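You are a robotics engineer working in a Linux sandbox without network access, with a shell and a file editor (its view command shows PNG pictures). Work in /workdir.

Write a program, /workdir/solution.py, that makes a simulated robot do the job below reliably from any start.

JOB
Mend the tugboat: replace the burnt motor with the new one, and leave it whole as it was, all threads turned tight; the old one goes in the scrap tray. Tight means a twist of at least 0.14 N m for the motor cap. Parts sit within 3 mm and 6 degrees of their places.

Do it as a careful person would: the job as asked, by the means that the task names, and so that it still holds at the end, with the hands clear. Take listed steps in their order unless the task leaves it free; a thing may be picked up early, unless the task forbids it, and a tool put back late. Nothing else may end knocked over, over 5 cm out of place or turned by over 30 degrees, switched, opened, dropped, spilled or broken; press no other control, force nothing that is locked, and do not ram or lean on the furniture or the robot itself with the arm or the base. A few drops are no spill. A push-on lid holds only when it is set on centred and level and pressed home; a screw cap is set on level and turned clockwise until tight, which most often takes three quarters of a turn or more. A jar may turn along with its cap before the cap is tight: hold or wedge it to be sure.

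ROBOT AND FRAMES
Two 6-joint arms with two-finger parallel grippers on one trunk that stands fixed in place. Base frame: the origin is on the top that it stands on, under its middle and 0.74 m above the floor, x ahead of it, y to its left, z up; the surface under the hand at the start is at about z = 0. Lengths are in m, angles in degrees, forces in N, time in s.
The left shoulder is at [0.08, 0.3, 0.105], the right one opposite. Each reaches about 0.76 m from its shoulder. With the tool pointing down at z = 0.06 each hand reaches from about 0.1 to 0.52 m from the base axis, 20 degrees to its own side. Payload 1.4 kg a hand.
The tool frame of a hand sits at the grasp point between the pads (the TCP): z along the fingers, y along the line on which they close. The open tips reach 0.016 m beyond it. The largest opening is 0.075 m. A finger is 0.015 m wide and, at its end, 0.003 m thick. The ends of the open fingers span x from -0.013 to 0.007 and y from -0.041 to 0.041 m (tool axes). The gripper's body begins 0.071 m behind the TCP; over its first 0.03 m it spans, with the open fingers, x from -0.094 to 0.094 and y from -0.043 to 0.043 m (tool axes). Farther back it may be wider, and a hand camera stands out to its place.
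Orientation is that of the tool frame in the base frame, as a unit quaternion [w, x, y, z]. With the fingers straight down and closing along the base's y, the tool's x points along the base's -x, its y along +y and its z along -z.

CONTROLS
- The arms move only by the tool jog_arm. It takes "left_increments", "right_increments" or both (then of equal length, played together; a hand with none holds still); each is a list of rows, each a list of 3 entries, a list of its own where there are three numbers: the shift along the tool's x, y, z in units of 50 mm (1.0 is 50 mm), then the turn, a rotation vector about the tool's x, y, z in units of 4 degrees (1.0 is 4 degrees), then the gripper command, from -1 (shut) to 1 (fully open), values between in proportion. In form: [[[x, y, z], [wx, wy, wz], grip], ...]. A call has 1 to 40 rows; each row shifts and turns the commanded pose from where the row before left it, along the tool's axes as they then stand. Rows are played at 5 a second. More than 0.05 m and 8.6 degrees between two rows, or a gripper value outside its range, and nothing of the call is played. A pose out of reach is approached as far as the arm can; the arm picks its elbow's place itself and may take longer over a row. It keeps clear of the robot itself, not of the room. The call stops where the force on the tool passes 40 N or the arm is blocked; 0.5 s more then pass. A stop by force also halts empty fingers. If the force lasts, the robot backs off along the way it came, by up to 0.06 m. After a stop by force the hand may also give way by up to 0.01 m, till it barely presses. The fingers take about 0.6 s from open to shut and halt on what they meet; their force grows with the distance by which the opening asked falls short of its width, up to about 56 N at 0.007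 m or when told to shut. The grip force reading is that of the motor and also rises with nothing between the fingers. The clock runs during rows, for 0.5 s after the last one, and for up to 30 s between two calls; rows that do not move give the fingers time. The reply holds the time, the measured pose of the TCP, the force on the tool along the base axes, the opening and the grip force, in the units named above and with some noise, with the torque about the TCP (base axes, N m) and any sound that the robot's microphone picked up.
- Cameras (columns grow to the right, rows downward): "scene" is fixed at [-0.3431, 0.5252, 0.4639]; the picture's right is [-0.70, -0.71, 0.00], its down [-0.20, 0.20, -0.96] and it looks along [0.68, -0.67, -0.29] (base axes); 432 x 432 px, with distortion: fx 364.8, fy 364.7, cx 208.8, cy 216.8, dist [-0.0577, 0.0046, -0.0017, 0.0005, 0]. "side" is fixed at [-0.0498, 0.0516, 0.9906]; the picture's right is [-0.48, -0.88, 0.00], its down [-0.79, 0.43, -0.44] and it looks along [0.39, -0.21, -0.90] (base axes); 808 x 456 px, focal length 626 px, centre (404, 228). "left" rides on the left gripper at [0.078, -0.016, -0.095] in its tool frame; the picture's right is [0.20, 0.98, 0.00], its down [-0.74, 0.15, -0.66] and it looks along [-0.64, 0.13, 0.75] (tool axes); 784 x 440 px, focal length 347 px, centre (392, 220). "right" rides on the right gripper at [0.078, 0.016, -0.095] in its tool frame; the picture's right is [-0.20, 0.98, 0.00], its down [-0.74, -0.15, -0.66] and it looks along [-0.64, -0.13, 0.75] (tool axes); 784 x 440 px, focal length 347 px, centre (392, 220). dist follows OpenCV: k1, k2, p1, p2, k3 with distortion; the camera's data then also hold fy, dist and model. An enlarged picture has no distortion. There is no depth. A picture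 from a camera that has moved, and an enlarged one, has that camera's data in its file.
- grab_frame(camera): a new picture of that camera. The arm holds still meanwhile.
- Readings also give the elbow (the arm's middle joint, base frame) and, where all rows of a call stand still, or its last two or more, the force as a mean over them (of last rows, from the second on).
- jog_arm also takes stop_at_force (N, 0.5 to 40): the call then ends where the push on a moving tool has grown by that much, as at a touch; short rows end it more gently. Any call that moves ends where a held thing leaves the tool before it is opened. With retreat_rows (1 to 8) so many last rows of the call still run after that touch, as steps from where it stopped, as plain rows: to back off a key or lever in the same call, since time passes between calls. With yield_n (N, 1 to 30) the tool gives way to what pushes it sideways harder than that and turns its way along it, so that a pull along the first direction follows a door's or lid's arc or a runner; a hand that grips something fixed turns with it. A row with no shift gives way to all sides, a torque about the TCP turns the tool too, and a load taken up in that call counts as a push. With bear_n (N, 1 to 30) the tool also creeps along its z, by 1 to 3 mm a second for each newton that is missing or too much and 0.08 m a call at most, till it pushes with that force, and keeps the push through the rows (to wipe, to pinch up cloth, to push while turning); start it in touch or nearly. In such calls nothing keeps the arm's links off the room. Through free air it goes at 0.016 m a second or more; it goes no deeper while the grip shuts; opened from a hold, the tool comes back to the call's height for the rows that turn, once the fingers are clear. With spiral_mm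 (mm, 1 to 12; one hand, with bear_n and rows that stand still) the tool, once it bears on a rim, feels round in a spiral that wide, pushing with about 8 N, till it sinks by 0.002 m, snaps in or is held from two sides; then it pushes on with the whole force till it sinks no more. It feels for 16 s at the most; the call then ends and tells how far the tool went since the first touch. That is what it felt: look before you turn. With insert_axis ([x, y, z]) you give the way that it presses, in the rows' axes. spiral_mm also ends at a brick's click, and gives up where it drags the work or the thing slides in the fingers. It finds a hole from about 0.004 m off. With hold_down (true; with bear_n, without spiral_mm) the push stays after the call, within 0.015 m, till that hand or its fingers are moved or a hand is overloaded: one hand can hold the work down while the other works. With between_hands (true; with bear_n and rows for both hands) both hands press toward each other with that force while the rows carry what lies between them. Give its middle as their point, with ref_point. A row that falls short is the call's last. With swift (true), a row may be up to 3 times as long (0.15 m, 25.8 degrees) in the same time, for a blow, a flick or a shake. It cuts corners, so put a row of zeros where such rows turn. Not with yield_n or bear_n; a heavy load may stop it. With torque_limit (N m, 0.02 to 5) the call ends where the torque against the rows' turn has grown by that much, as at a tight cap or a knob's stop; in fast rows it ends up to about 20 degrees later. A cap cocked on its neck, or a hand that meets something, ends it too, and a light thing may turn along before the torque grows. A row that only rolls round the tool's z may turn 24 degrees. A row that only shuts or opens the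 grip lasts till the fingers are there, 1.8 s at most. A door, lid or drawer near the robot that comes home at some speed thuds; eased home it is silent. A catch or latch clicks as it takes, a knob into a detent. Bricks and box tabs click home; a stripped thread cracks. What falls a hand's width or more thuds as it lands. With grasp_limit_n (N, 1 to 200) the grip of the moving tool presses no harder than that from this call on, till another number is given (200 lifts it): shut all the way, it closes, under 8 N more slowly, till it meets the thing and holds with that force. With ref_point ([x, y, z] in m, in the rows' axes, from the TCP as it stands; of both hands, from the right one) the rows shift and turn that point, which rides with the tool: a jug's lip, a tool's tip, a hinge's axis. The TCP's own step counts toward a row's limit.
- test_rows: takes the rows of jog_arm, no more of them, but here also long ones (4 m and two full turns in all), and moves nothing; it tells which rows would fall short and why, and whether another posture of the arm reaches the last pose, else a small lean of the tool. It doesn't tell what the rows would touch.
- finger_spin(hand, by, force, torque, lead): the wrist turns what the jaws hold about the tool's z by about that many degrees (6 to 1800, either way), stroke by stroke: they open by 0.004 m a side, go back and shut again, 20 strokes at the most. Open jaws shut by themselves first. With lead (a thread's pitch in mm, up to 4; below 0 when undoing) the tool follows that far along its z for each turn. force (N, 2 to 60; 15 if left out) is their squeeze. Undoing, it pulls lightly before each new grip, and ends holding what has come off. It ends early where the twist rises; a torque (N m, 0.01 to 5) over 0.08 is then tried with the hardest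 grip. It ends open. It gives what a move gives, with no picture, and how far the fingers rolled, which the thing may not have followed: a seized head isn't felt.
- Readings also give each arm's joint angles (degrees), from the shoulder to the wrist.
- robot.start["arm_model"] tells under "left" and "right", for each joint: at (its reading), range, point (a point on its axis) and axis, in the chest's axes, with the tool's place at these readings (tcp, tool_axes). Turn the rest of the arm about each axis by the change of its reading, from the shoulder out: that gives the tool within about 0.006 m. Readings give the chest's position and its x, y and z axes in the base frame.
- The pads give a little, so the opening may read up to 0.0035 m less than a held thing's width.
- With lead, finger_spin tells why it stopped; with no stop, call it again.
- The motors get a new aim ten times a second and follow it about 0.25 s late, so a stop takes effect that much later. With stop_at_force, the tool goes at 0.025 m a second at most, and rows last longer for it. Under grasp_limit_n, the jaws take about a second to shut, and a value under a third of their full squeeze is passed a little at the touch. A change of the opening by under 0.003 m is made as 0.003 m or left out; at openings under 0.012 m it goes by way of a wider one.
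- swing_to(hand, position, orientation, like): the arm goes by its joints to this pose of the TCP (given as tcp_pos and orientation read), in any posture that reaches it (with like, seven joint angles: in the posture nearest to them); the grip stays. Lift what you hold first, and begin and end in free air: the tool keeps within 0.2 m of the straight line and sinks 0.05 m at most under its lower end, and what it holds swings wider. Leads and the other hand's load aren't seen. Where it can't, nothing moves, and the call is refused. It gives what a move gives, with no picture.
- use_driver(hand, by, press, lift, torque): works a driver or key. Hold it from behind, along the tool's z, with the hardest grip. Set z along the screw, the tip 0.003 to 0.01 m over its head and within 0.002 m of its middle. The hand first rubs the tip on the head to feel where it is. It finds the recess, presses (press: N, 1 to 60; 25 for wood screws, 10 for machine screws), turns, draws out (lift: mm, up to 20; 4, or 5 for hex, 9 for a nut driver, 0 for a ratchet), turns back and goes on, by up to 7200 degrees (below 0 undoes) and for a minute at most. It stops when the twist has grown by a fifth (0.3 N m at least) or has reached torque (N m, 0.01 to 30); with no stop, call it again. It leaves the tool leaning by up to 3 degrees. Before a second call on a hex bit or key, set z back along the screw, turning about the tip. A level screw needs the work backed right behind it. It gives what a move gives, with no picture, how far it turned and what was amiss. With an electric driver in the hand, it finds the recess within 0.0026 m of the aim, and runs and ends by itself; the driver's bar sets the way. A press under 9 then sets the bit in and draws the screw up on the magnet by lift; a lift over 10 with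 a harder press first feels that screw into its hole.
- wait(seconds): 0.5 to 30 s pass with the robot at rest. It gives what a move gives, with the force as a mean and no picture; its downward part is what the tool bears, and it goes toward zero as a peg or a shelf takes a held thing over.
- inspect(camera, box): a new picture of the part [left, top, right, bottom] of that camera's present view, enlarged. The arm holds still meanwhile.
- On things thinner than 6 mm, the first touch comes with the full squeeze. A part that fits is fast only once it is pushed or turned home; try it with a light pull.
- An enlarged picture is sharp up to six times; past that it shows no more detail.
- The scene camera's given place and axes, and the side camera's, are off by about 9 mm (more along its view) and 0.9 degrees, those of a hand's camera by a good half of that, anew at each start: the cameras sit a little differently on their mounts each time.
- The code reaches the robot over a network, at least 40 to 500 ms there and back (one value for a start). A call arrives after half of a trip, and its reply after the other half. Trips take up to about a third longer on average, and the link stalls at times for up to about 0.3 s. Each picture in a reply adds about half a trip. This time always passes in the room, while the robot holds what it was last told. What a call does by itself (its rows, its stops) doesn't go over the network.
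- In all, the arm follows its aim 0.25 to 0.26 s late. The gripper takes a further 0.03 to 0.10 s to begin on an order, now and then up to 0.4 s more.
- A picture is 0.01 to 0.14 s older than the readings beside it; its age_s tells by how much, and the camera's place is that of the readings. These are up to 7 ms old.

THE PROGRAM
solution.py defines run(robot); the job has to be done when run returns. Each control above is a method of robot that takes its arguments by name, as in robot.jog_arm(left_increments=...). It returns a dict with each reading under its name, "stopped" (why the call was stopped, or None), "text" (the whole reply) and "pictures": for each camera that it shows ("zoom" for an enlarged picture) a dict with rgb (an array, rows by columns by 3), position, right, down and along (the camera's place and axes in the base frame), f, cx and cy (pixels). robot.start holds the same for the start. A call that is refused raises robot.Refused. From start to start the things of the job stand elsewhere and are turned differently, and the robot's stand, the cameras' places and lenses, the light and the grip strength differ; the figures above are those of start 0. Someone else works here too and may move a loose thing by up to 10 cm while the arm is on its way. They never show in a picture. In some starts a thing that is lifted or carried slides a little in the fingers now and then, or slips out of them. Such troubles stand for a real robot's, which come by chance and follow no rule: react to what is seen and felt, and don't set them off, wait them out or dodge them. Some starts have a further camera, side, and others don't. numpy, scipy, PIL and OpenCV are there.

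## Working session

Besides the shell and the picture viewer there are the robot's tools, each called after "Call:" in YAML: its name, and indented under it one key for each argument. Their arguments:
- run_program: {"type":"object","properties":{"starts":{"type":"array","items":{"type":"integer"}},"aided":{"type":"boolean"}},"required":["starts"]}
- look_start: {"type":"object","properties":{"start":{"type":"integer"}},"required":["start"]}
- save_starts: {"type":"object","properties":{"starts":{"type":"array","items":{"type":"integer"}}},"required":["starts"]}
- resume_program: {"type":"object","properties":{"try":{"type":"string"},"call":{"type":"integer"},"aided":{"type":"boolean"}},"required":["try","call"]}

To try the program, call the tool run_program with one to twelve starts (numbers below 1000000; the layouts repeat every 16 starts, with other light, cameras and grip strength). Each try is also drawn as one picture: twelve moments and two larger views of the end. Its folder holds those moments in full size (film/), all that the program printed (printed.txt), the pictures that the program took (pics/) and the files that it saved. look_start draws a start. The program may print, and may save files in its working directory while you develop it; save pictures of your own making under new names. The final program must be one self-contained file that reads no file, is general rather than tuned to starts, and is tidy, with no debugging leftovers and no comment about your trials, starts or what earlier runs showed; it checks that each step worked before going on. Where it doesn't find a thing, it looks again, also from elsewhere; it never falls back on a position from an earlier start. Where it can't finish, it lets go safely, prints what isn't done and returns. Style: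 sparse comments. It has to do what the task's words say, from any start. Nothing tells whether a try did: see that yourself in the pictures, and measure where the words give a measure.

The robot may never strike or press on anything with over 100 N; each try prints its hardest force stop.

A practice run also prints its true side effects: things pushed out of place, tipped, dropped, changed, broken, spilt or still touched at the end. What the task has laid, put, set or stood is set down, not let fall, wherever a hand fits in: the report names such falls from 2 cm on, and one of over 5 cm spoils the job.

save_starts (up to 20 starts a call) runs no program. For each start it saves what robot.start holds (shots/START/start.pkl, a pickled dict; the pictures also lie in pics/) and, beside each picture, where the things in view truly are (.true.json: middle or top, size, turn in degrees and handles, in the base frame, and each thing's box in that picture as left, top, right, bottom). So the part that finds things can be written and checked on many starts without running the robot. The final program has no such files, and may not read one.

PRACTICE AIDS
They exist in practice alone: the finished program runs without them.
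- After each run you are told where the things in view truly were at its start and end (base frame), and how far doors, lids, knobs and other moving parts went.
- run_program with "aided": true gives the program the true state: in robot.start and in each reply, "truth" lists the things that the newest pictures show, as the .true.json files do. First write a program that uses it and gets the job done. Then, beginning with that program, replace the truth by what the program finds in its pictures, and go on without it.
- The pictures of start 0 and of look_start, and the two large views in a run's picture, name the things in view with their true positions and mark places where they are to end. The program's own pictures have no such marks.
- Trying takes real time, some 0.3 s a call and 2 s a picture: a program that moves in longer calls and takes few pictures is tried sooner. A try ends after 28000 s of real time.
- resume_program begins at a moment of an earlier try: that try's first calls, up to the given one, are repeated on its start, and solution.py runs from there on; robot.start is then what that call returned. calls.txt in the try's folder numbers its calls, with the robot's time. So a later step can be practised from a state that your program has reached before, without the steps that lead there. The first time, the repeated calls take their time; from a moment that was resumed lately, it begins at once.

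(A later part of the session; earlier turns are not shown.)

View /tmp/m_side0.png

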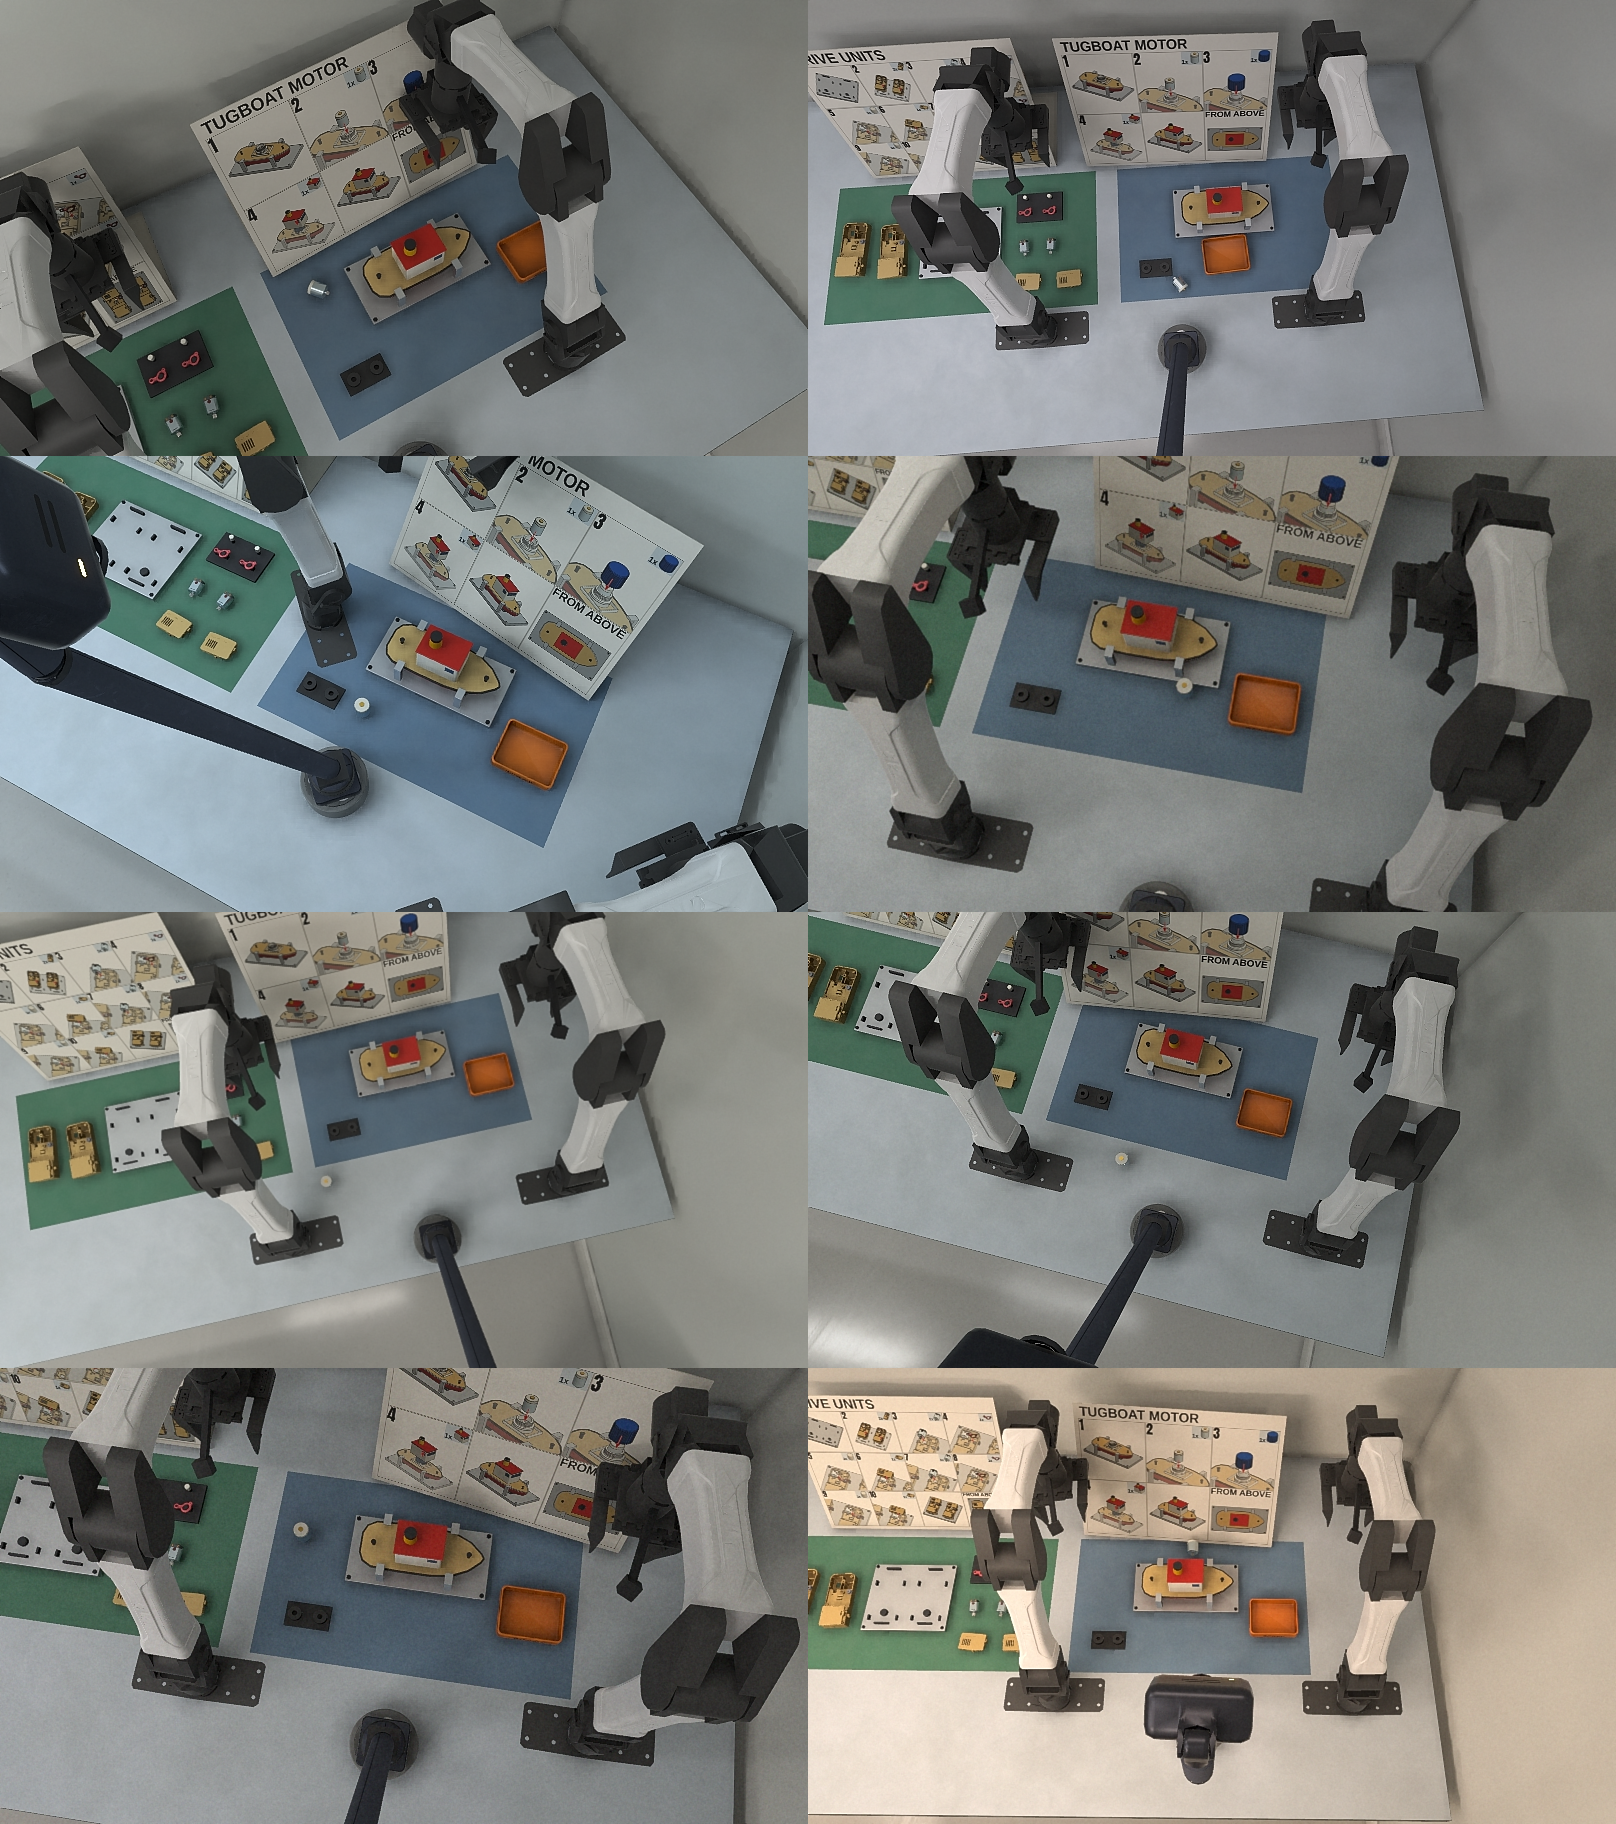

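View /tmp/m_side1.png

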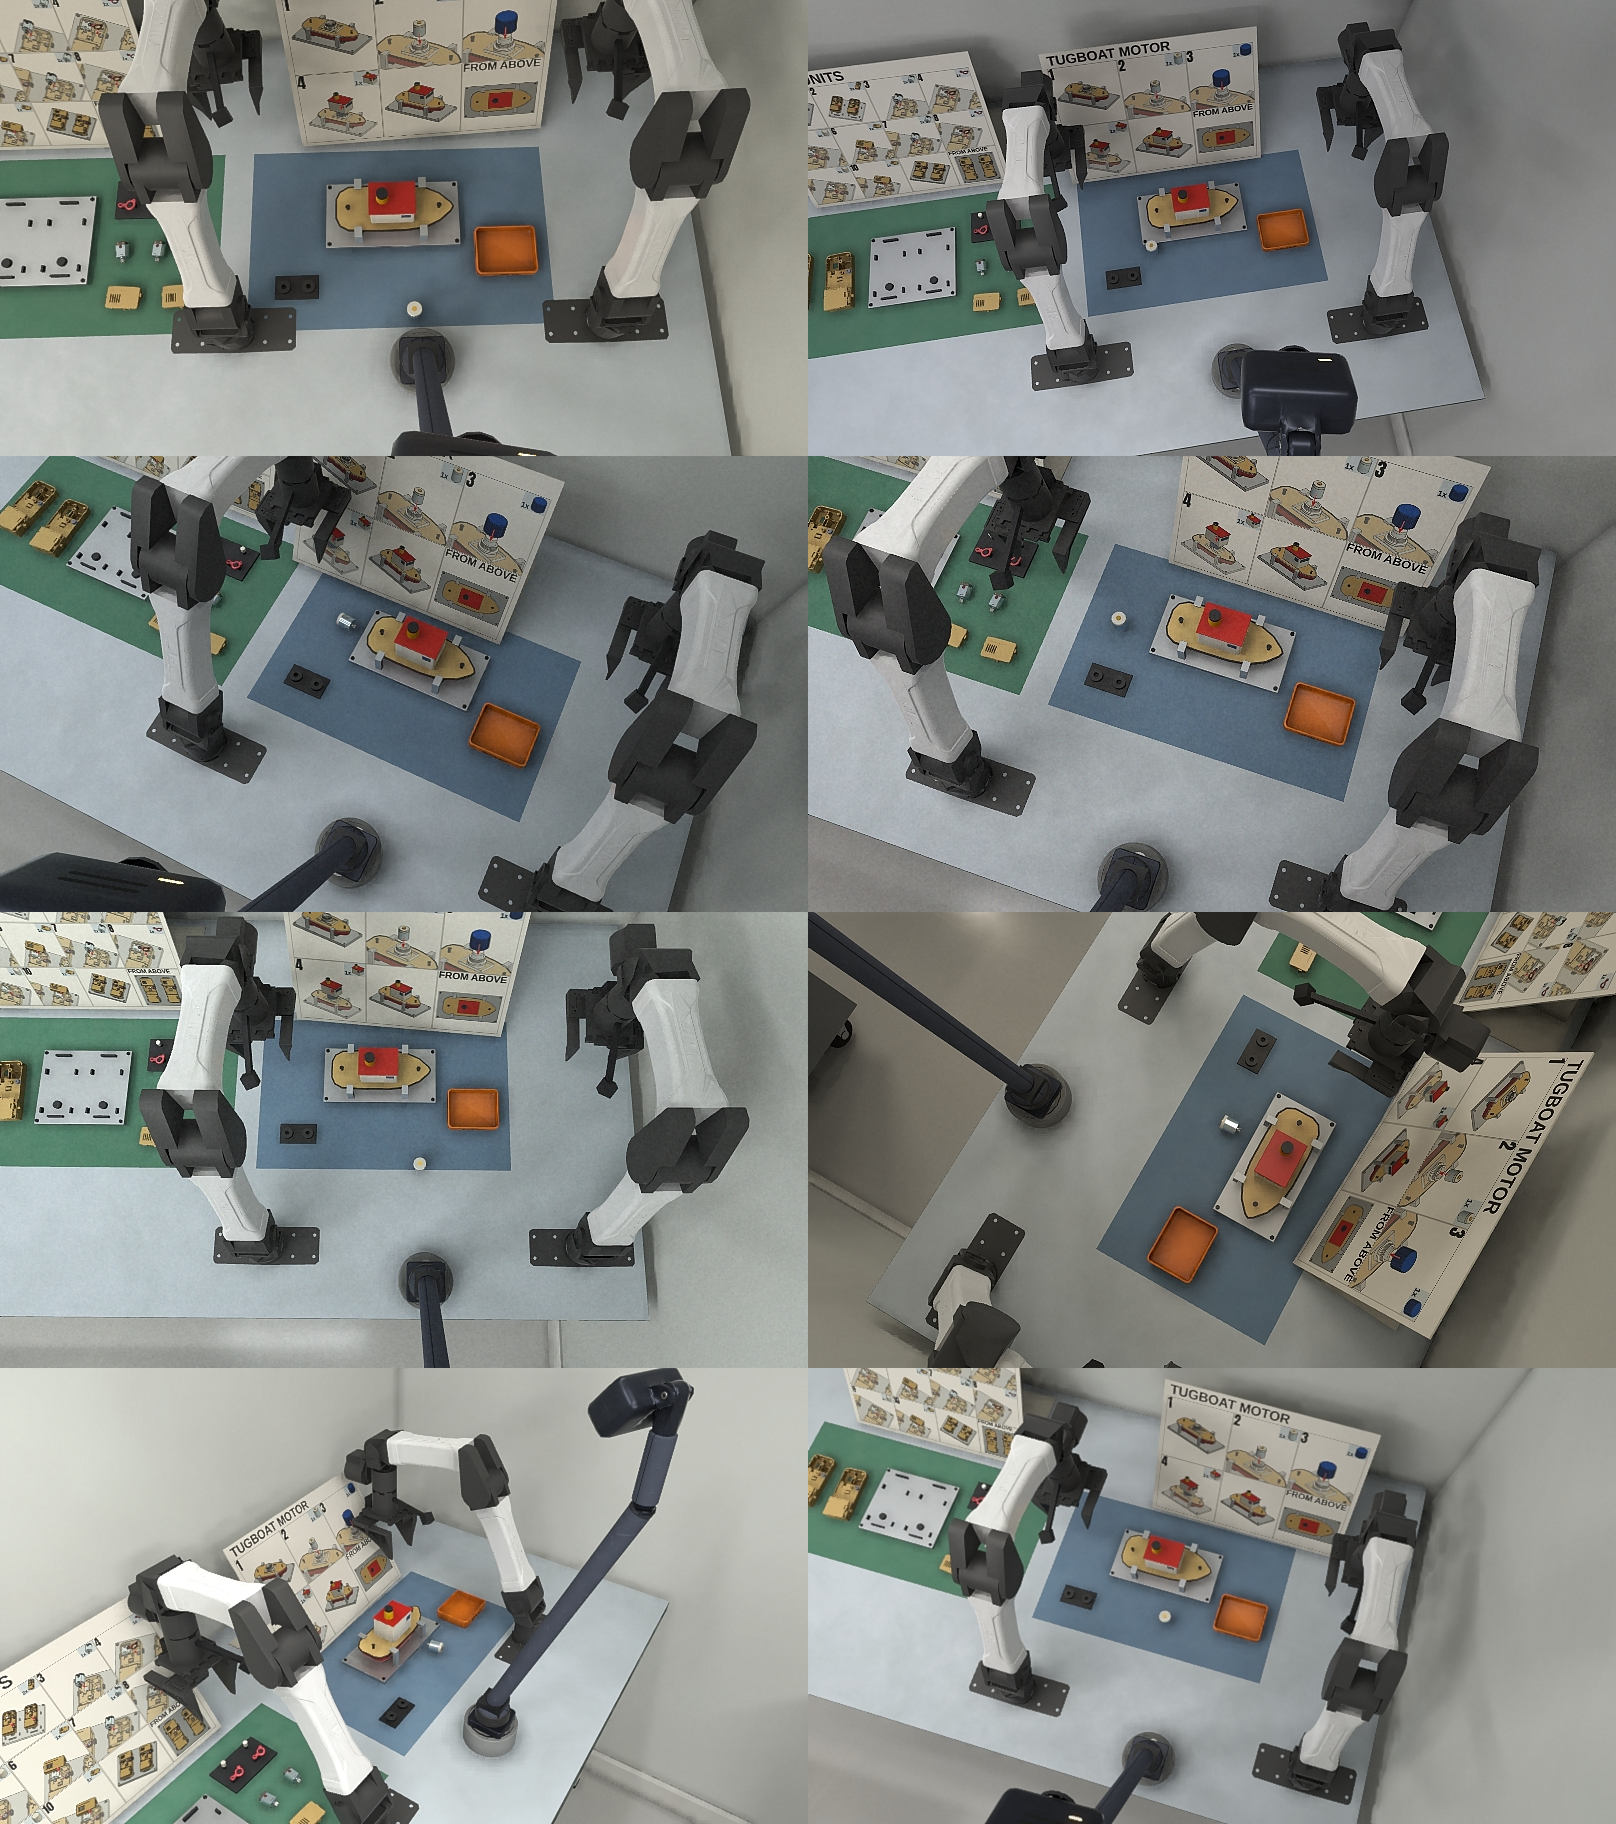

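View /tmp/m_scene0.png

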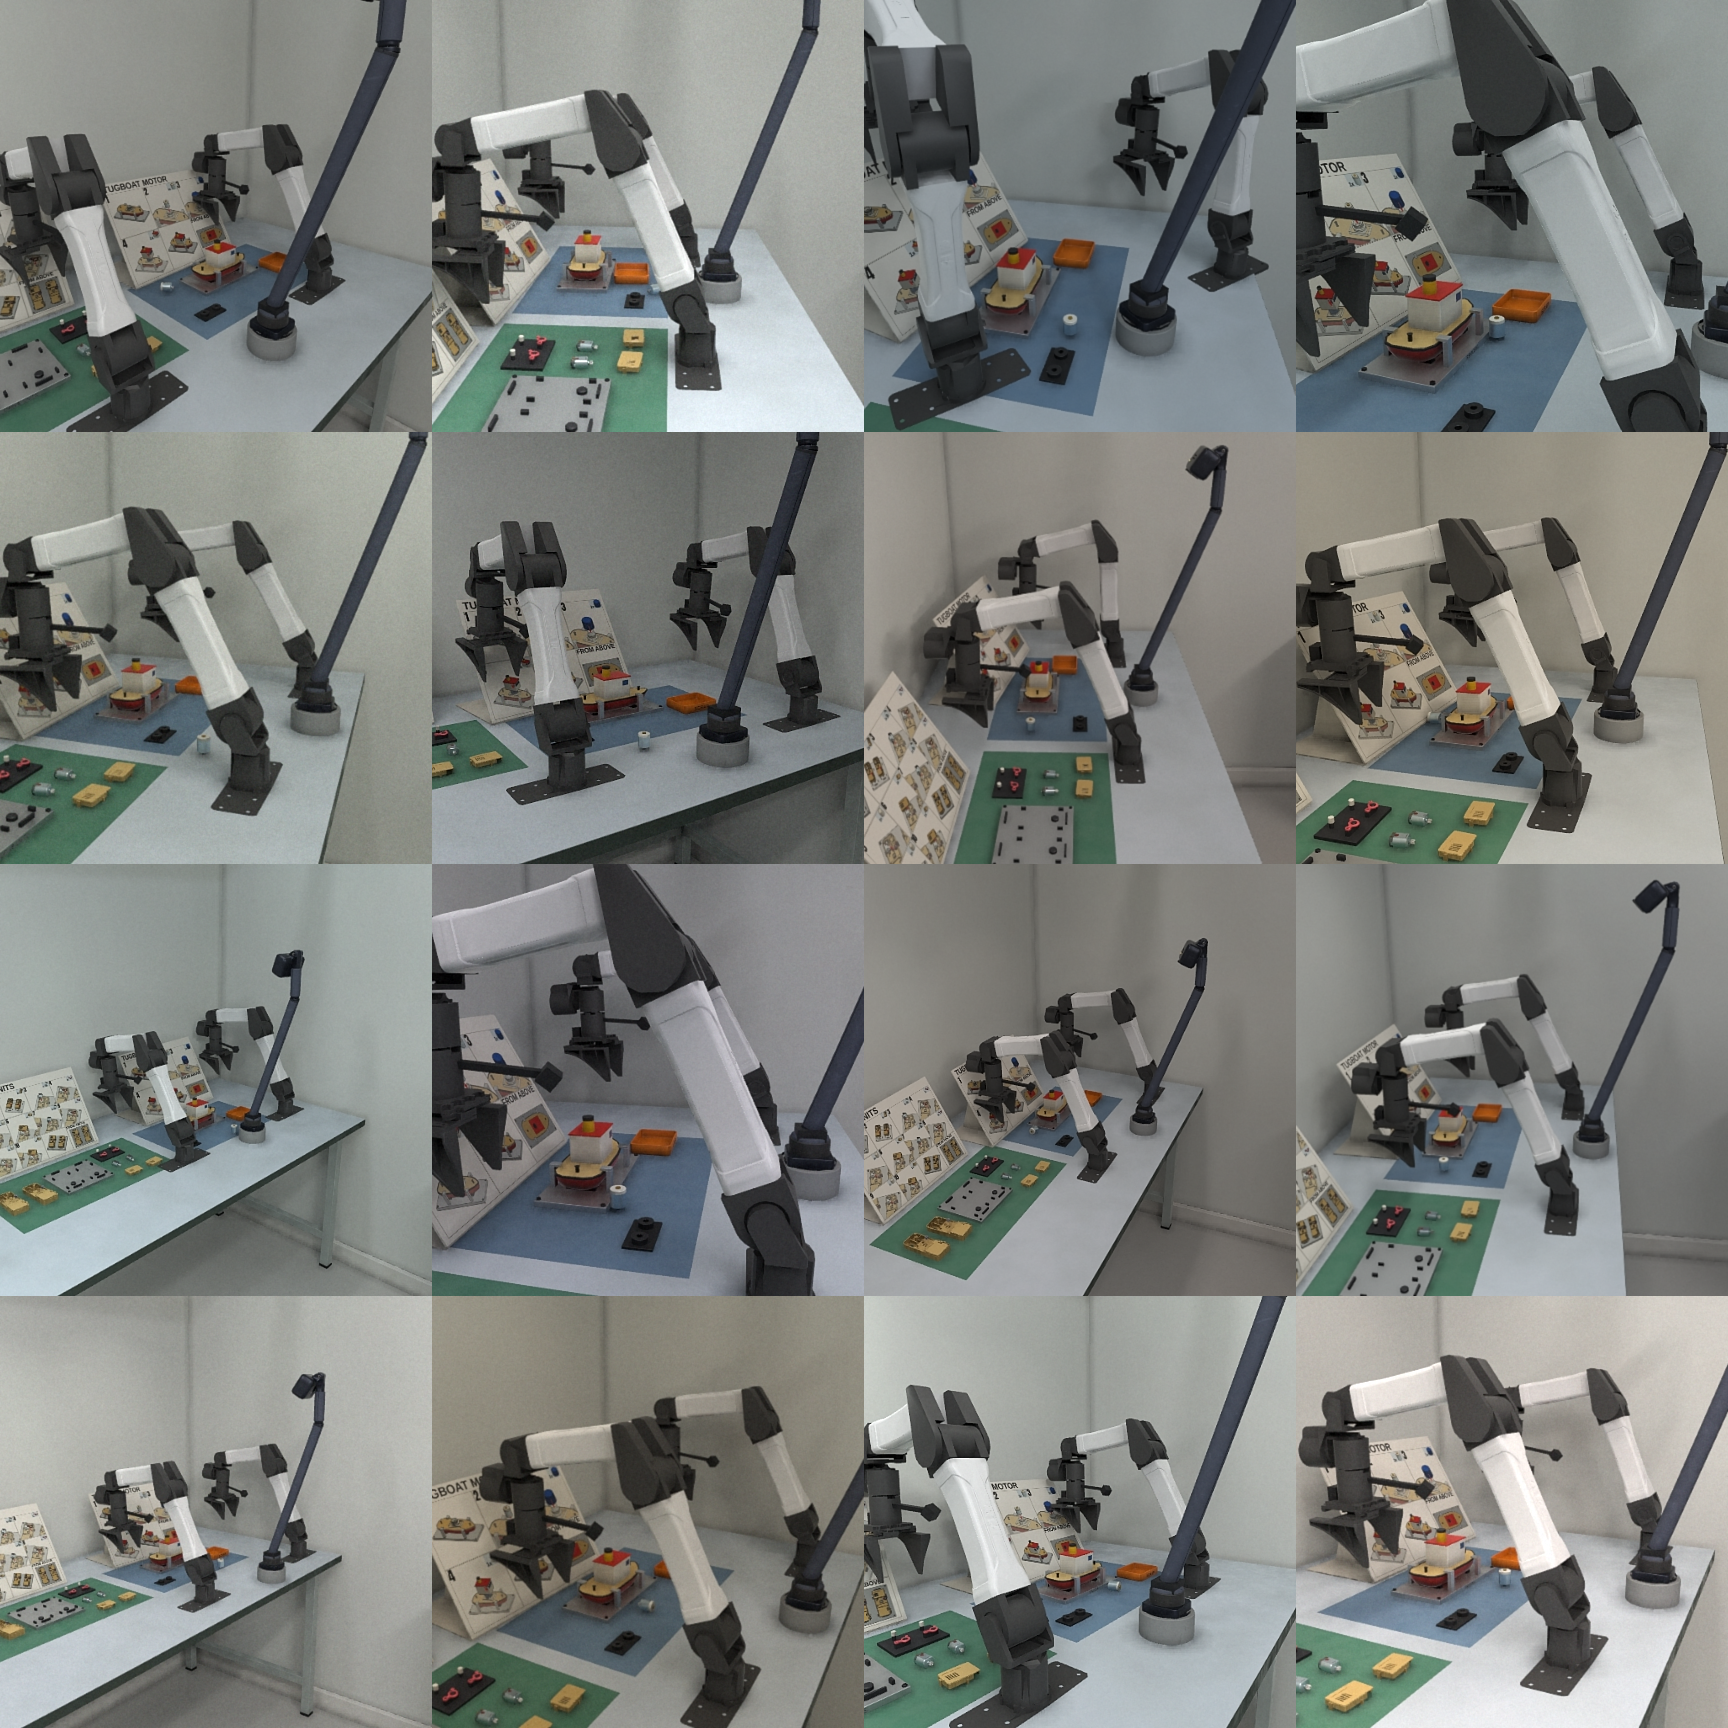

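```bash
cd /workdir; cat > solution.py <<'E'
import json
def run(robot):
    print(json.dumps(robot.start.get('truth'))[:6000])
    for box in ([262,30,370,100],[320,30,428,100],[370,30,478,100],[262,90,370,160],[320,90,428,160],[370,90,478,160],[360,170,480,245],[330,250,400,300]):
        r=robot.inspect(camera='side',box=box)
        print(r['text'], {k:(v if k!='rgb' else v.shape) for k,v in r['pictures']['zoom'].items()})
    print(dir(robot))
E
```

```text
(no output)
```

Call:
run_program:
  starts: [1]
  aided: true

```text
start 1: the program ran to its end; ended at 3 s after 8 calls; force stops 0; side effects: none; picture: runs/002_start1/film.png
truly, at the start (base frame, m): new motor middle [0.138, -0.001, 0.012], turned -52.0 degrees; boat cabin middle [0.297, -0.11, 0.08], turned -90.0 degrees; scrap tray top [0.194, -0.107, 0.004], turned 93.0 degrees; push pin middle [0.357, 0.281, 0.017], turned -90.0 degrees; push pin middle [0.357, 0.335, 0.017], turned -90.0 degrees; drive link middle [0.324, 0.282, 0.017], turned -90.0 degrees; link stand middle [0.337, 0.308, 0.009], turned -90.0 degrees; drive link middle [0.324, 0.336, 0.017], turned -90.0 degrees; drive motor middle [0.244, 0.28, 0.008], turned -94.0 degrees; drive motor middle [0.244, 0.34, 0.008], turned -84.0 degrees; leaflet middle [0.531, 0.48, 0.133], turned -90.0 degrees; drive cover middle [0.167, 0.33, 0.006], turned -94.0 degrees; drive cover middle [0.167, 0.24, 0.006], turned -87.0 degrees; scrap tray middle [0.194, -0.107, 0.011], turned 93.0 degrees; leaflet middle [0.516, -0.015, 0.133], turned -92.0 degrees; motor stand middle [0.177, 0.05, 0.006], turned -90.0 degrees
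truly, at the end (base frame, m): new motor middle [0.138, -0.001, 0.012], turned -52.0 degrees; boat cabin middle [0.297, -0.11, 0.08], turned -90.0 degrees; scrap tray top [0.194, -0.107, 0.004], turned 93.0 degrees; push pin middle [0.357, 0.281, 0.017], turned -90.0 degrees; push pin middle [0.357, 0.335, 0.017], turned -90.0 degrees; drive link middle [0.324, 0.282, 0.017], turned -90.0 degrees; link stand middle [0.337, 0.308, 0.009], turned -90.0 degrees; drive link middle [0.324, 0.336, 0.017], turned -90.0 degrees; drive motor middle [0.244, 0.28, 0.008], turned -94.0 degrees; drive motor middle [0.244, 0.34, 0.008], turned -84.0 degrees; leaflet middle [0.531, 0.48, 0.133], turned -90.0 degrees; drive cover middle [0.167, 0.33, 0.006], turned -94.0 degrees; drive cover middle [0.167, 0.24, 0.006], turned -87.0 degrees; scrap tray middle [0.194, -0.107, 0.011], turned 93.0 degrees; leaflet middle [0.516, -0.015, 0.133], turned -92.0 degrees; motor stand middle [0.177, 0.05, 0.006], turned -90.0 degrees
: array([-0.0798, -0.9968,  0.    ]), 'down': array([-0.9708,  0.0778, -0.227 ]), 'along': array([ 0.2263, -0.0181, -0.9739]), 'f': 2914.3, 'cx': 599.4, 'cy': 1289.8, 'age_s': 0.036, 'rgb': (456, 808, 3)}
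6.51 times; it has an f, cx and cy of its own {'position': array([ 0.0307, -0.0555,  0.998 ]), 'right': array([-0.0798, -0.9968,  0.    ]), 'down': array([-0.9708,  0.0778, -0.227 ]), 'along': array([ 0.2263, -0.0181, -0.9739]), 'f': 2914.3, 'cx': 273.7, 'cy': 1289.8, 'age_s': 0.046, 'rgb': (456, 808, 3)}
6.51 times; it has an f, cx and cy of its own {'position': array([ 0.0307, -0.0555,  0.998 ]), 'right': array([-0.0798, -0.9968,  0.    ]), 'down': array([-0.9708,  0.0778, -0.227 ]), 'along': array([ 0.2263, -0.0181, -0.9739]), 'f': 2914.3, 'cx': 977.3, 'cy': 899.0, 'age_s': 0.045, 'rgb': (456, 808, 3)}
6.51 times; it has an f, cx and cy of its own {'position': array([ 0.0307, -0.0555,  0.998 ]), 'right': array([-0.0798, -0.9968,  0.    ]), 'down': array([-0.9708,  0.0778, -0.227 ]), 'along': array([ 0.2263, -0.0181, -0.9739]), 'f': 2914.3, 'cx': 599.4, 'cy': 899.0, 'age_s': 0.032, 'rgb': (456, 808, 3)}
6.51 times; it has an f, cx and cy of its own {'position': array([ 0.0307, -0.0555,  0.998 ]), 'right': array([-0.0798, -0.9968,  0.    ]), 'down': array([-0.9708,  0.0778, -0.227 ]), 'along': array([ 0.2263, -0.0181, -0.9739]), 'f': 2914.3, 'cx': 273.7, 'cy': 899.0, 'age_s': 0.018, 'rgb': (456, 808, 3)}
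6.08 times; it has an f, cx and cy of its own {'position': array([ 0.0307, -0.0555,  0.998 ]), 'right': array([-0.0798, -0.9968,  0.    ]), 'down': array([-0.9708,  0.0778, -0.227 ]), 'along': array([ 0.2263, -0.0181, -0.9739]), 'f': 2720.0, 'cx': 306.7, 'cy': 352.6, 'age_s': 0.028, 'rgb': (456, 808, 3)}
9.12 times; it has an f, cx and cy of its own {'position': array([ 0.0307, -0.0555,  0.998 ]), 'right': array([-0.0798, -0.9968,  0.    ]), 'down': array([-0.9708,  0.0778, -0.227 ]), 'along': array([ 0.2263, -0.0181, -0.9739]), 'f': 4080.0, 'cx': 759.7, 'cy': -200.6, 'age_s': 0.018, 'rgb': (456, 808, 3)}
['Refused', '__class__', '__delattr__', '__dict__', '__dir__', '__doc__', '__eq__', '__firstlineno__', '__format__', '__ge__', '__getattr__', '__getattribute__', '__getstate__', '__gt__', '__hash__', '__init__', '__init_subclass__', '__le__', '__lt__', '__module__', '__ne__', '__new__', '__reduce__', '__reduce_ex__', '__repr__', '__setattr__', '__sizeof__', '__static_attributes__', '__str__', '__subclasshook__', '__weakref__', '_answer', '_n', 'start']
```

```bash
cd /workdir; ls -R runs/002_start1 | head -50; head -c 1500 runs/002_start1/printed.txt; cat runs/002_start1/calls.txt; cat > /workdir/mont.py <<'E'
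import sys
from PIL import Image
def mont(files,cols,out,scale=1.0):
    ims=[Image.open(f).convert('RGB') for f in files]
    w=int(max(i.width for i in ims)*scale);h=int(max(i.height for i in ims)*scale)
    rows=(len(ims)+cols-1)//cols
    M=Image.new('RGB',(w*cols,h*rows))
    for k,i in enumerate(ims):
        if scale!=1: i=i.resize((int(i.width*scale),int(i.height*scale)),Image.LANCZOS)
        M.paste(i,(w*(k%cols),h*(k//cols)))
    M.save(out)
if __name__=='__main__':
    mont(sys.argv[4:],int(sys.argv[2]),sys.argv[1],float(sys.argv[3]))
E
python3 mont.py /tmp/a.png 2 1 runs/002_start1/pics/*zoom*.png
```

```text
runs/002_start1:
calls.txt
film
film.png
pics
printed.txt
solution.py

runs/002_start1/film:
00_0s.png
01_0s.png
02_0s.png
03_0s.png
04_0s.png
05_0s.png
06_3s.png
07_3s.png
08_3s.png
09_3s.png
10_3s.png
11_3s.png

runs/002_start1/pics:
000_left.json
000_left.png
000_right.json
000_right.png
000_scene.json
000_scene.png
000_side.json
000_side.png
001_zoom.json
001_zoom.png
002_zoom.json
002_zoom.png
003_zoom.json
003_zoom.png
004_zoom.json
004_zoom.png
005_zoom.json
005_zoom.png
006_zoom.json
006_zoom.png
007_zoom.json
007_zoom.png
008_zoom.json
008_zoom.png
[{"name": "new motor", "centre": [0.138, -0.001, 0.012], "size": [0.024, 0.024, 0.035], "yaw": -52.0, "tilt": 90, "foot_top_z": [-0.005, 0.028]}, {"name": "boat cabin", "centre": [0.297, -0.11, 0.08], "size": [0.074, 0.054, 0.072], "yaw": -90.0, "tilt": 0, "foot_top_z": [0.044, 0.116]}, {"name": "scrap tray", "top": [0.194, -0.107, 0.004], "size": [0.088, 0.068], "yaw": 93.0}, {"name": "push pin", "centre": [0.357, 0.281, 0.017], "size": [0.008, 0.008, 0.013], "yaw": -90.0, "tilt": 0, "foot_top_z": [0.01, 0.023]}, {"name": "push pin", "centre": [0.357, 0.335, 0.017], "size": [0.008, 0.008, 0.013], "yaw":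 -90.0, "tilt": 0, "foot_top_z": [0.01, 0.023]}, {"name": "drive link", "centre": [0.324, 0.282, 0.017], "size": [0.028, 0.019, 0.003], "yaw": -90.0, "tilt": 0, "foot_top_z": [0.015, 0.018]}, {"name": "link stand", "centre": [0.337, 0.308, 0.009], "size": [0.104, 0.068, 0.018], "yaw": -90.0, "tilt": 0, "foot_top_z": [0.0, 0.018]}, {"name": "drive link", "centre": [0.324, 0.336, 0.017], "size": [0.028, 0.019, 0.003], "yaw": -90.0, "tilt": 0, "foot_top_z": [0.015, 0.018]}, {"name": "drive motor", "centre": [0.244, 0.28, 0.008], "size": [0.02, 0.037, 0.015], "yaw": -94.0, "tilt": 0, "foot_top_z": [0.0, 0.015]}, {"name": "drive motor", "centre": [0.244, 0.34, 0.008], "size": [0.02, 0.037, 0.015], "yaw": -84.0, "tilt": 0, "foot_top_z": [0.0, 0.015]}, {"name": "leaflet", "centre": [0.531, 0.48, 0.133], "size": [0.42, 0.193, 0.265], "yaw": -90.0, "tilt": 0, "foot_top_z": [0.0, 0.265]1 0.2 s inspect
2 0.6 s inspect
3 1.0 s inspect
4 1.4 s inspect
5 1.8 s inspect
6 2.3 s inspect
7 2.7 s inspect
8 3.1 s inspect
```

View /tmp/a.png

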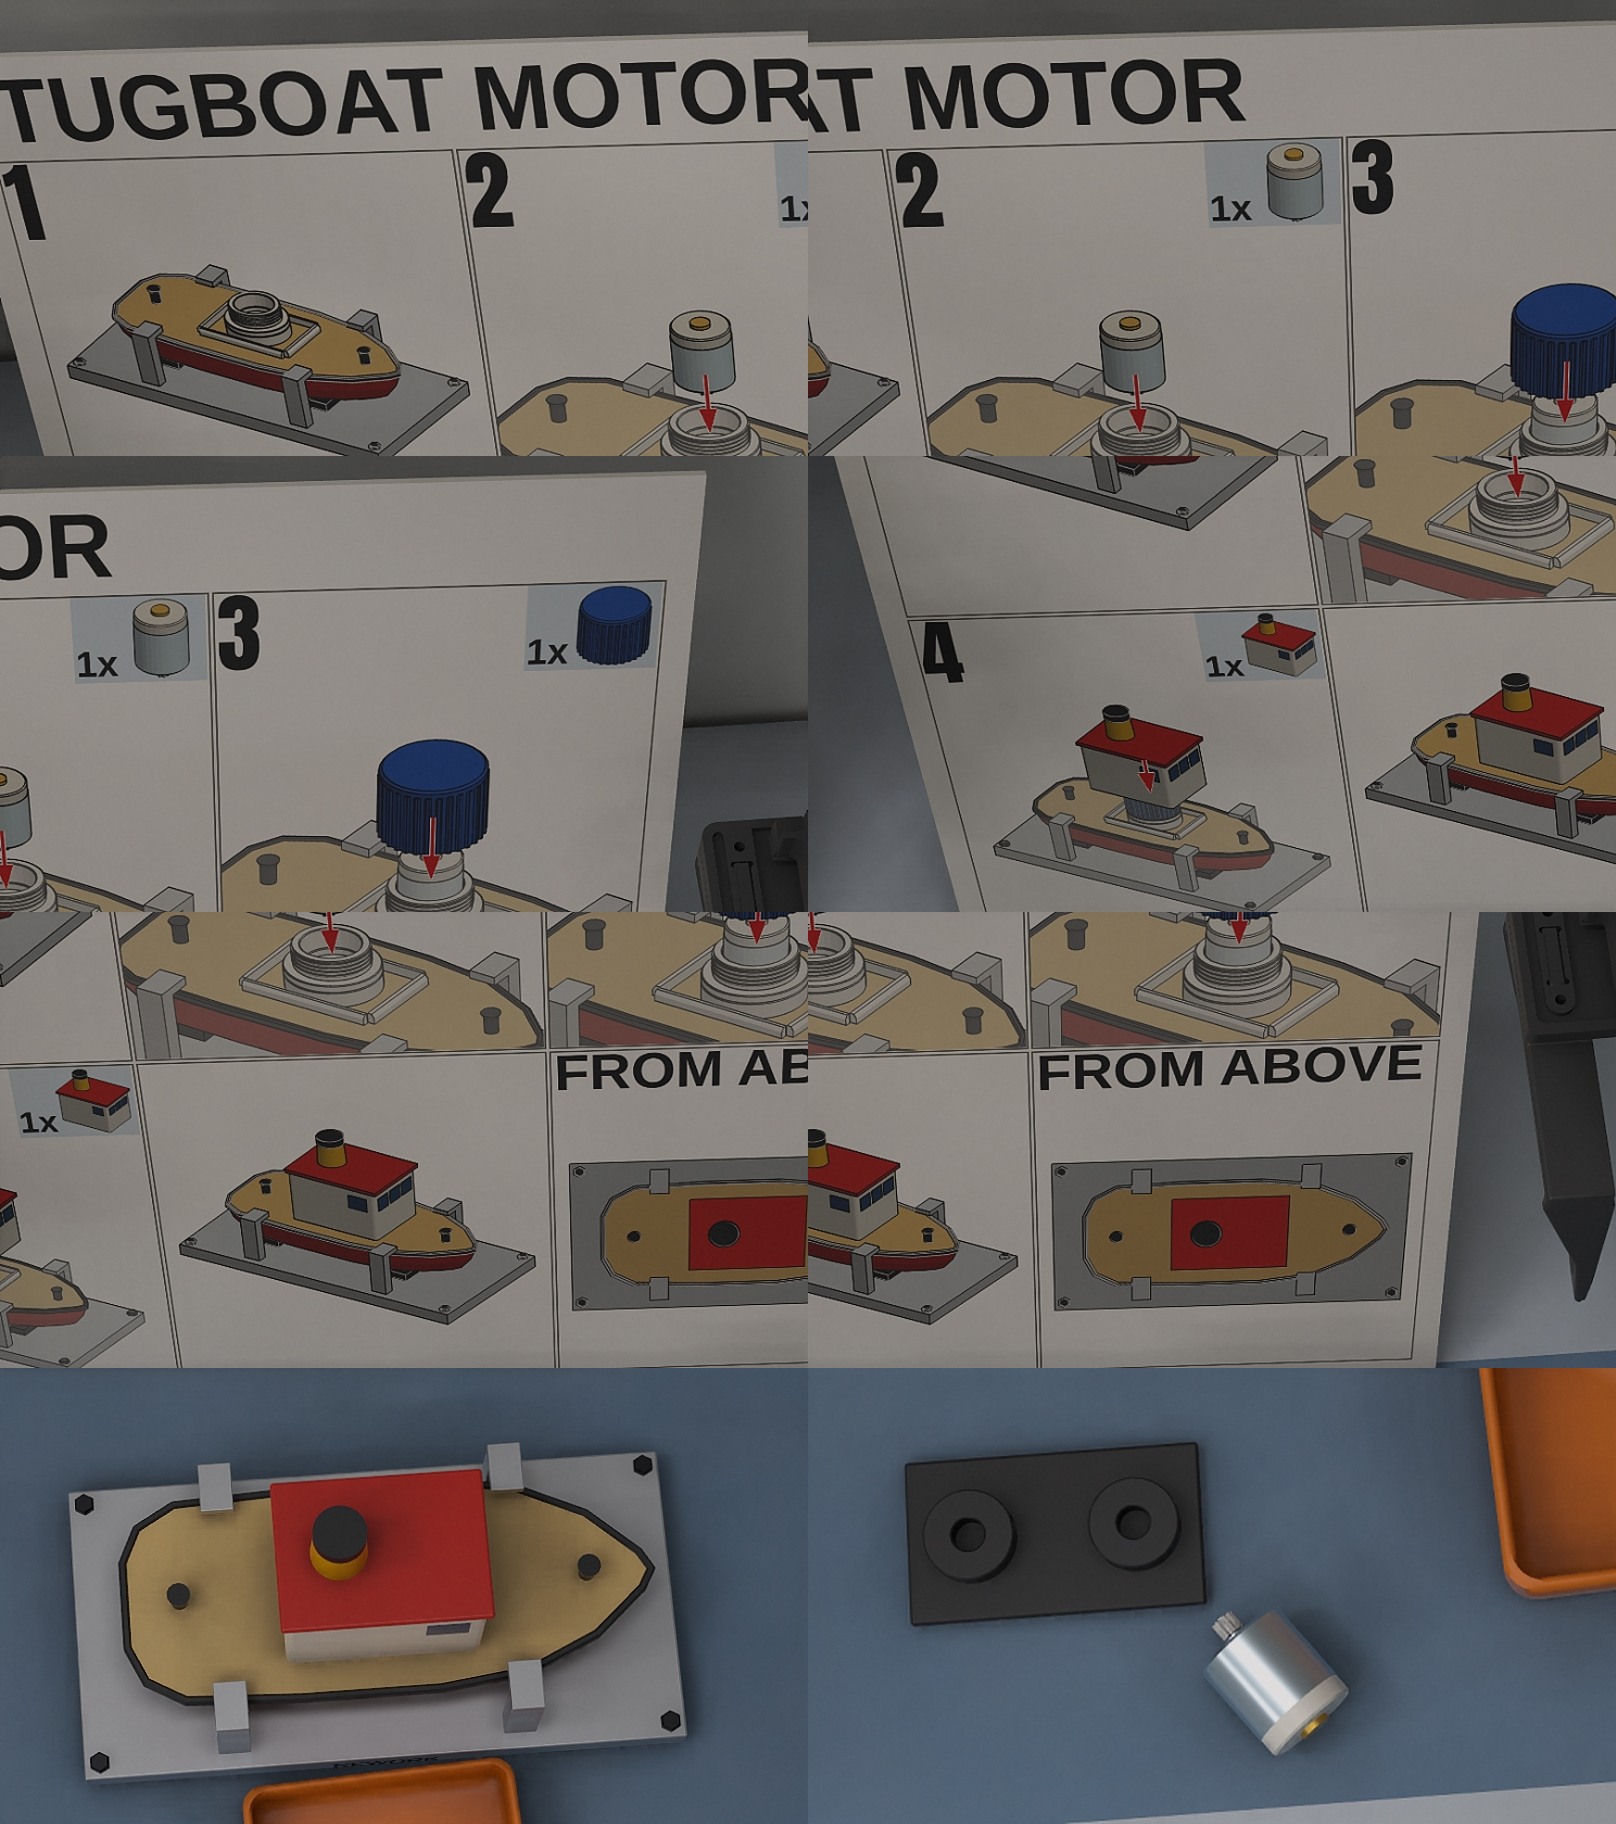

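```bash
mkdir -p /workdir/dev; cd /workdir/dev; cat > kin.py <<'E'
import numpy as np
from scipy.spatial.transform import Rotation as Rot

def rotv(v):
    v = np.asarray(v, float)
    a = np.sqrt(v @ v)
    if a < 1e-12:
        return np.eye(3)
    x, y, z = v / a
    K = np.array([[0, -z, y], [z, 0, -x], [-y, x, 0]])
    return np.eye(3) + np.sin(a) * K + (1 - np.cos(a)) * K @ K

def logr(R):
    return Rot.from_matrix(R).as_rotvec()

def pose(R=None, p=(0, 0, 0)):
    T = np.eye(4)
    if R is not None:
        T[:3, :3] = R
    T[:3, 3] = p
    return T

def inv(T):
    return pose(T[:3, :3].T, -T[:3, :3].T @ T[:3, 3])

def rz(deg): return rotv([0, 0, np.radians(deg)])
def ry(deg): return rotv([0, np.radians(deg), 0])
def rx(deg): return rotv([np.radians(deg), 0, 0])
DOWN = np.diag([-1.0, 1.0, -1.0])

class Chain:
    def __init__(self, model, chest):
        keep = [i for i, a in enumerate(model['axis']) if np.linalg.norm(a) > 0.5]
        self.keep = keep
        self.at = np.array(model['at'])[keep]
        self.lo, self.hi = np.array(model['range'])[keep].T
        self.point = np.array(model['point'])[keep] + chest
        ax = np.array(model['axis'])[keep]
        self.axis = ax / np.linalg.norm(ax, axis=1)[:, None]
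        R = Rot.from_matrix(np.array(model['tool_axes']).T).as_matrix()
        self.T0 = pose(R, np.array(model['tcp']) + chest)

    def fk(self, q):
        R, t = np.eye(3), np.zeros(3)
        pts, axs = [], []
        for a, p, d in zip(self.axis, self.point, np.radians(q - self.at)):
            pts.append(R @ p + t)
            axs.append(R @ a)
            Ri = rotv(a * d)
            t = t + R @ (p - Ri @ p)
            R = R @ Ri
        return pose(R, t) @ self.T0, np.array(pts), np.array(axs)

    def ik(self, T, q, limit=True):
        q = np.array(q, float)
        for _ in range(40):
            F, pts, axs = self.fk(q)
            e = np.r_[T[:3, 3] - F[:3, 3], 0.2 * logr(T[:3, :3] @ F[:3, :3].T)]
            if e @ e < 1e-9:
                return q
            J = np.vstack([np.cross(axs, F[:3, 3] - pts).T, 0.2 * axs.T])
            d = np.degrees(J.T @ np.linalg.solve(J @ J.T + 1e-5 * np.eye(6), e))
            q = q + d * min(1, 25 / np.abs(d).max())
        return None
E
cat > t1.py <<'E'
from kin import *
import pickle
s=pickle.load(open('../shots/0/start.pkl','rb'))
c=Chain(s['arm_model']['right'],np.array(s['chest position']))
print('lean needed (outward) for J5<=86; rows z, cols r')
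rs=np.arange(0.12,0.56,0.04)
print('     ',np.round(rs,2))
for z in [0.015,0.04,0.06,0.08,0.1,0.12,0.14,0.16,0.2,0.25,0.3,0.35]:
    row=[]
    for r in rs:
        ok=[]
        for lean in range(-60,92,2):
            T=pose(ry(-lean)@DOWN,[0.06+r,-0.3,z])
            q=c.ik(T,c.at)
            if q is not None and np.all(q>c.lo+1) and np.all(q<c.hi-1): ok.append(lean)
        row.append(f'{min(ok):4d}..{max(ok):2d}' if ok else '   ---  ')
    print(f'{z:5.3f}',*row)
s=pickle.load(open('../shots/2/start.pkl','rb'))
print(s['text'])
E
python3 t1.py
```

```text
lean needed (outward) for J5<=86; rows z, cols r
      [0.12 0.16 0.2  0.24 0.28 0.32 0.36 0.4  0.44 0.48 0.52 0.56]
0.015  -60..42  -54..52  -46..52  -38..56  -32..62  -24..70  -18..78  -12..80   -4..84    4..86   14..90   22..90
0.040  -58..44  -48..54  -40..60  -34..62  -26..66  -20..74  -14..82   -8..84   -2..86    6..90   16..90   24..90
0.060  -50..48  -42..56  -34..66  -28..66  -24..70  -18..76  -12..86   -6..86    0..88    8..90   16..90   26..90
0.080  -40..50  -34..58  -28..68  -24..72  -20..74  -14..80   -8..88   -4..90    4..90   10..90   18..90   28..90
0.100  -28..52  -26..60  -22..70  -20..76  -14..78  -10..84   -6..90    0..90    6..90   12..90   22..90   30..90
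0.120  -16..56  -18..64  -16..72  -14..82  -10..82   -6..88   -2..90    2..90    8..90   16..90   24..90   32..90
0.140   -6..60  -10..66  -10..76   -8..88   -6..88   -2..90    2..90    6..90   12..90   18..90   26..90   34..90
0.160    4..62   -2..70   -4..78   -4..90   -2..90    2..90    6..90   10..90   14..90   20..90   28..90   36..90
0.200   20..70   12..76    8..84    8..90    8..90   10..90   12..90   16..90   20..90   26..90   34..90   42..90
0.250   34..80   26..86   22..90   20..90   20..90   20..90   22..90   26..90   30..90   36..90   42..90   50..90
0.300   46..90   38..90   34..90   32..90   30..90   30..90   32..90   34..90   38..90   44..90   50..90   58..90
0.350   54..90   48..90   44..90   42..90   40..90   40..90   42..90   44..90   48..90   54..90   60..90   66..90
time: 0.0
left_tcp_pos: [0.31, 0.2927, 0.2924]
left_orientation: [0.25, -0.001, 0.968, -0.012]
left_ft_force: [0.2, -0.7, -0.4]
left_wrist_torque: [-0.05, -0.01, -0.01]
left_gripper_width: 0.075
left_grip_force: 0.1
left_joint angles: [0.8, -9.7, 0.0, 74.5, 86.1, 89.0, 1.2]
left_elbow: [0.0359, 0.3, 0.365]
right_tcp_pos: [0.3081, -0.2938, 0.1249]
right_orientation: [0.002, 0.003, 1.0, 0.008]
right_ft_force: [0.0, 0.0, -0.3]
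right_wrist_torque: [-0.01, -0.03, -0.02]
right_gripper_width: 0.075
right_grip_force: 0.1
right_joint angles: [0.7, 4.1, 0.0, 100.4, 75.3, 89.1, 1.0]
right_elbow: [0.099, -0.3, 0.3679]
chest position: [0.0001, 0.0, 0.1049]
chest axes: [[1.0, 0.0, 0.0], [0.0, 1.0, 0.0], [0.0, 0.0, 1.0]]
```

Call:
save_starts:
  starts: [16,17,18,19,20,21,22,23,24,25,26,27,28,29,30,31]

```text
shots/16: start.pkl, pics/000_scene.true.json, pics/000_right.true.json, pics/000_left.true.json, pics/000_side.true.json
shots/17: start.pkl, pics/000_scene.true.json, pics/000_right.true.json, pics/000_left.true.json, pics/000_side.true.json
shots/18: start.pkl, pics/000_scene.true.json, pics/000_right.true.json, pics/000_left.true.json, pics/000_side.true.json
shots/19: start.pkl, pics/000_scene.true.json, pics/000_right.true.json, pics/000_left.true.json, pics/000_side.true.json
shots/20: start.pkl, pics/000_scene.true.json, pics/000_right.true.json, pics/000_left.true.json, pics/000_side.true.json
shots/21: start.pkl, pics/000_scene.true.json, pics/000_right.true.json, pics/000_left.true.json, pics/000_side.true.json
shots/22: start.pkl, pics/000_scene.true.json, pics/000_right.true.json, pics/000_left.true.json, pics/000_side.true.json
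shots/23: start.pkl, pics/000_scene.true.json, pics/000_right.true.json, pics/000_left.true.json, pics/000_side.true.json
shots/24: start.pkl, pics/000_scene.true.json, pics/000_right.true.json, pics/000_left.true.json, pics/000_side.true.json
shots/25: start.pkl, pics/000_scene.true.json, pics/000_right.true.json, pics/000_left.true.json, pics/000_side.true.json
shots/26: start.pkl, pics/000_scene.true.json, pics/000_right.true.json, pics/000_left.true.json, pics/000_side.true.json
shots/27: start.pkl, pics/000_scene.true.json, pics/000_right.true.json, pics/000_left.true.json, pics/000_side.true.json
shots/28: start.pkl, pics/000_scene.true.json, pics/000_right.true.json, pics/000_left.true.json, pics/000_side.true.json
shots/29: start.pkl, pics/000_scene.true.json, pics/000_right.true.json, pics/000_left.true.json, pics/000_side.true.json
shots/30: start.pkl, pics/000_scene.true.json, pics/000_right.true.json, pics/000_left.true.json, pics/000_side.true.json
shots/31: start.pkl, pics/000_scene.true.json, pics/000_right.true.json, pics/000_left.true.json, pics/000_side.true.json
```

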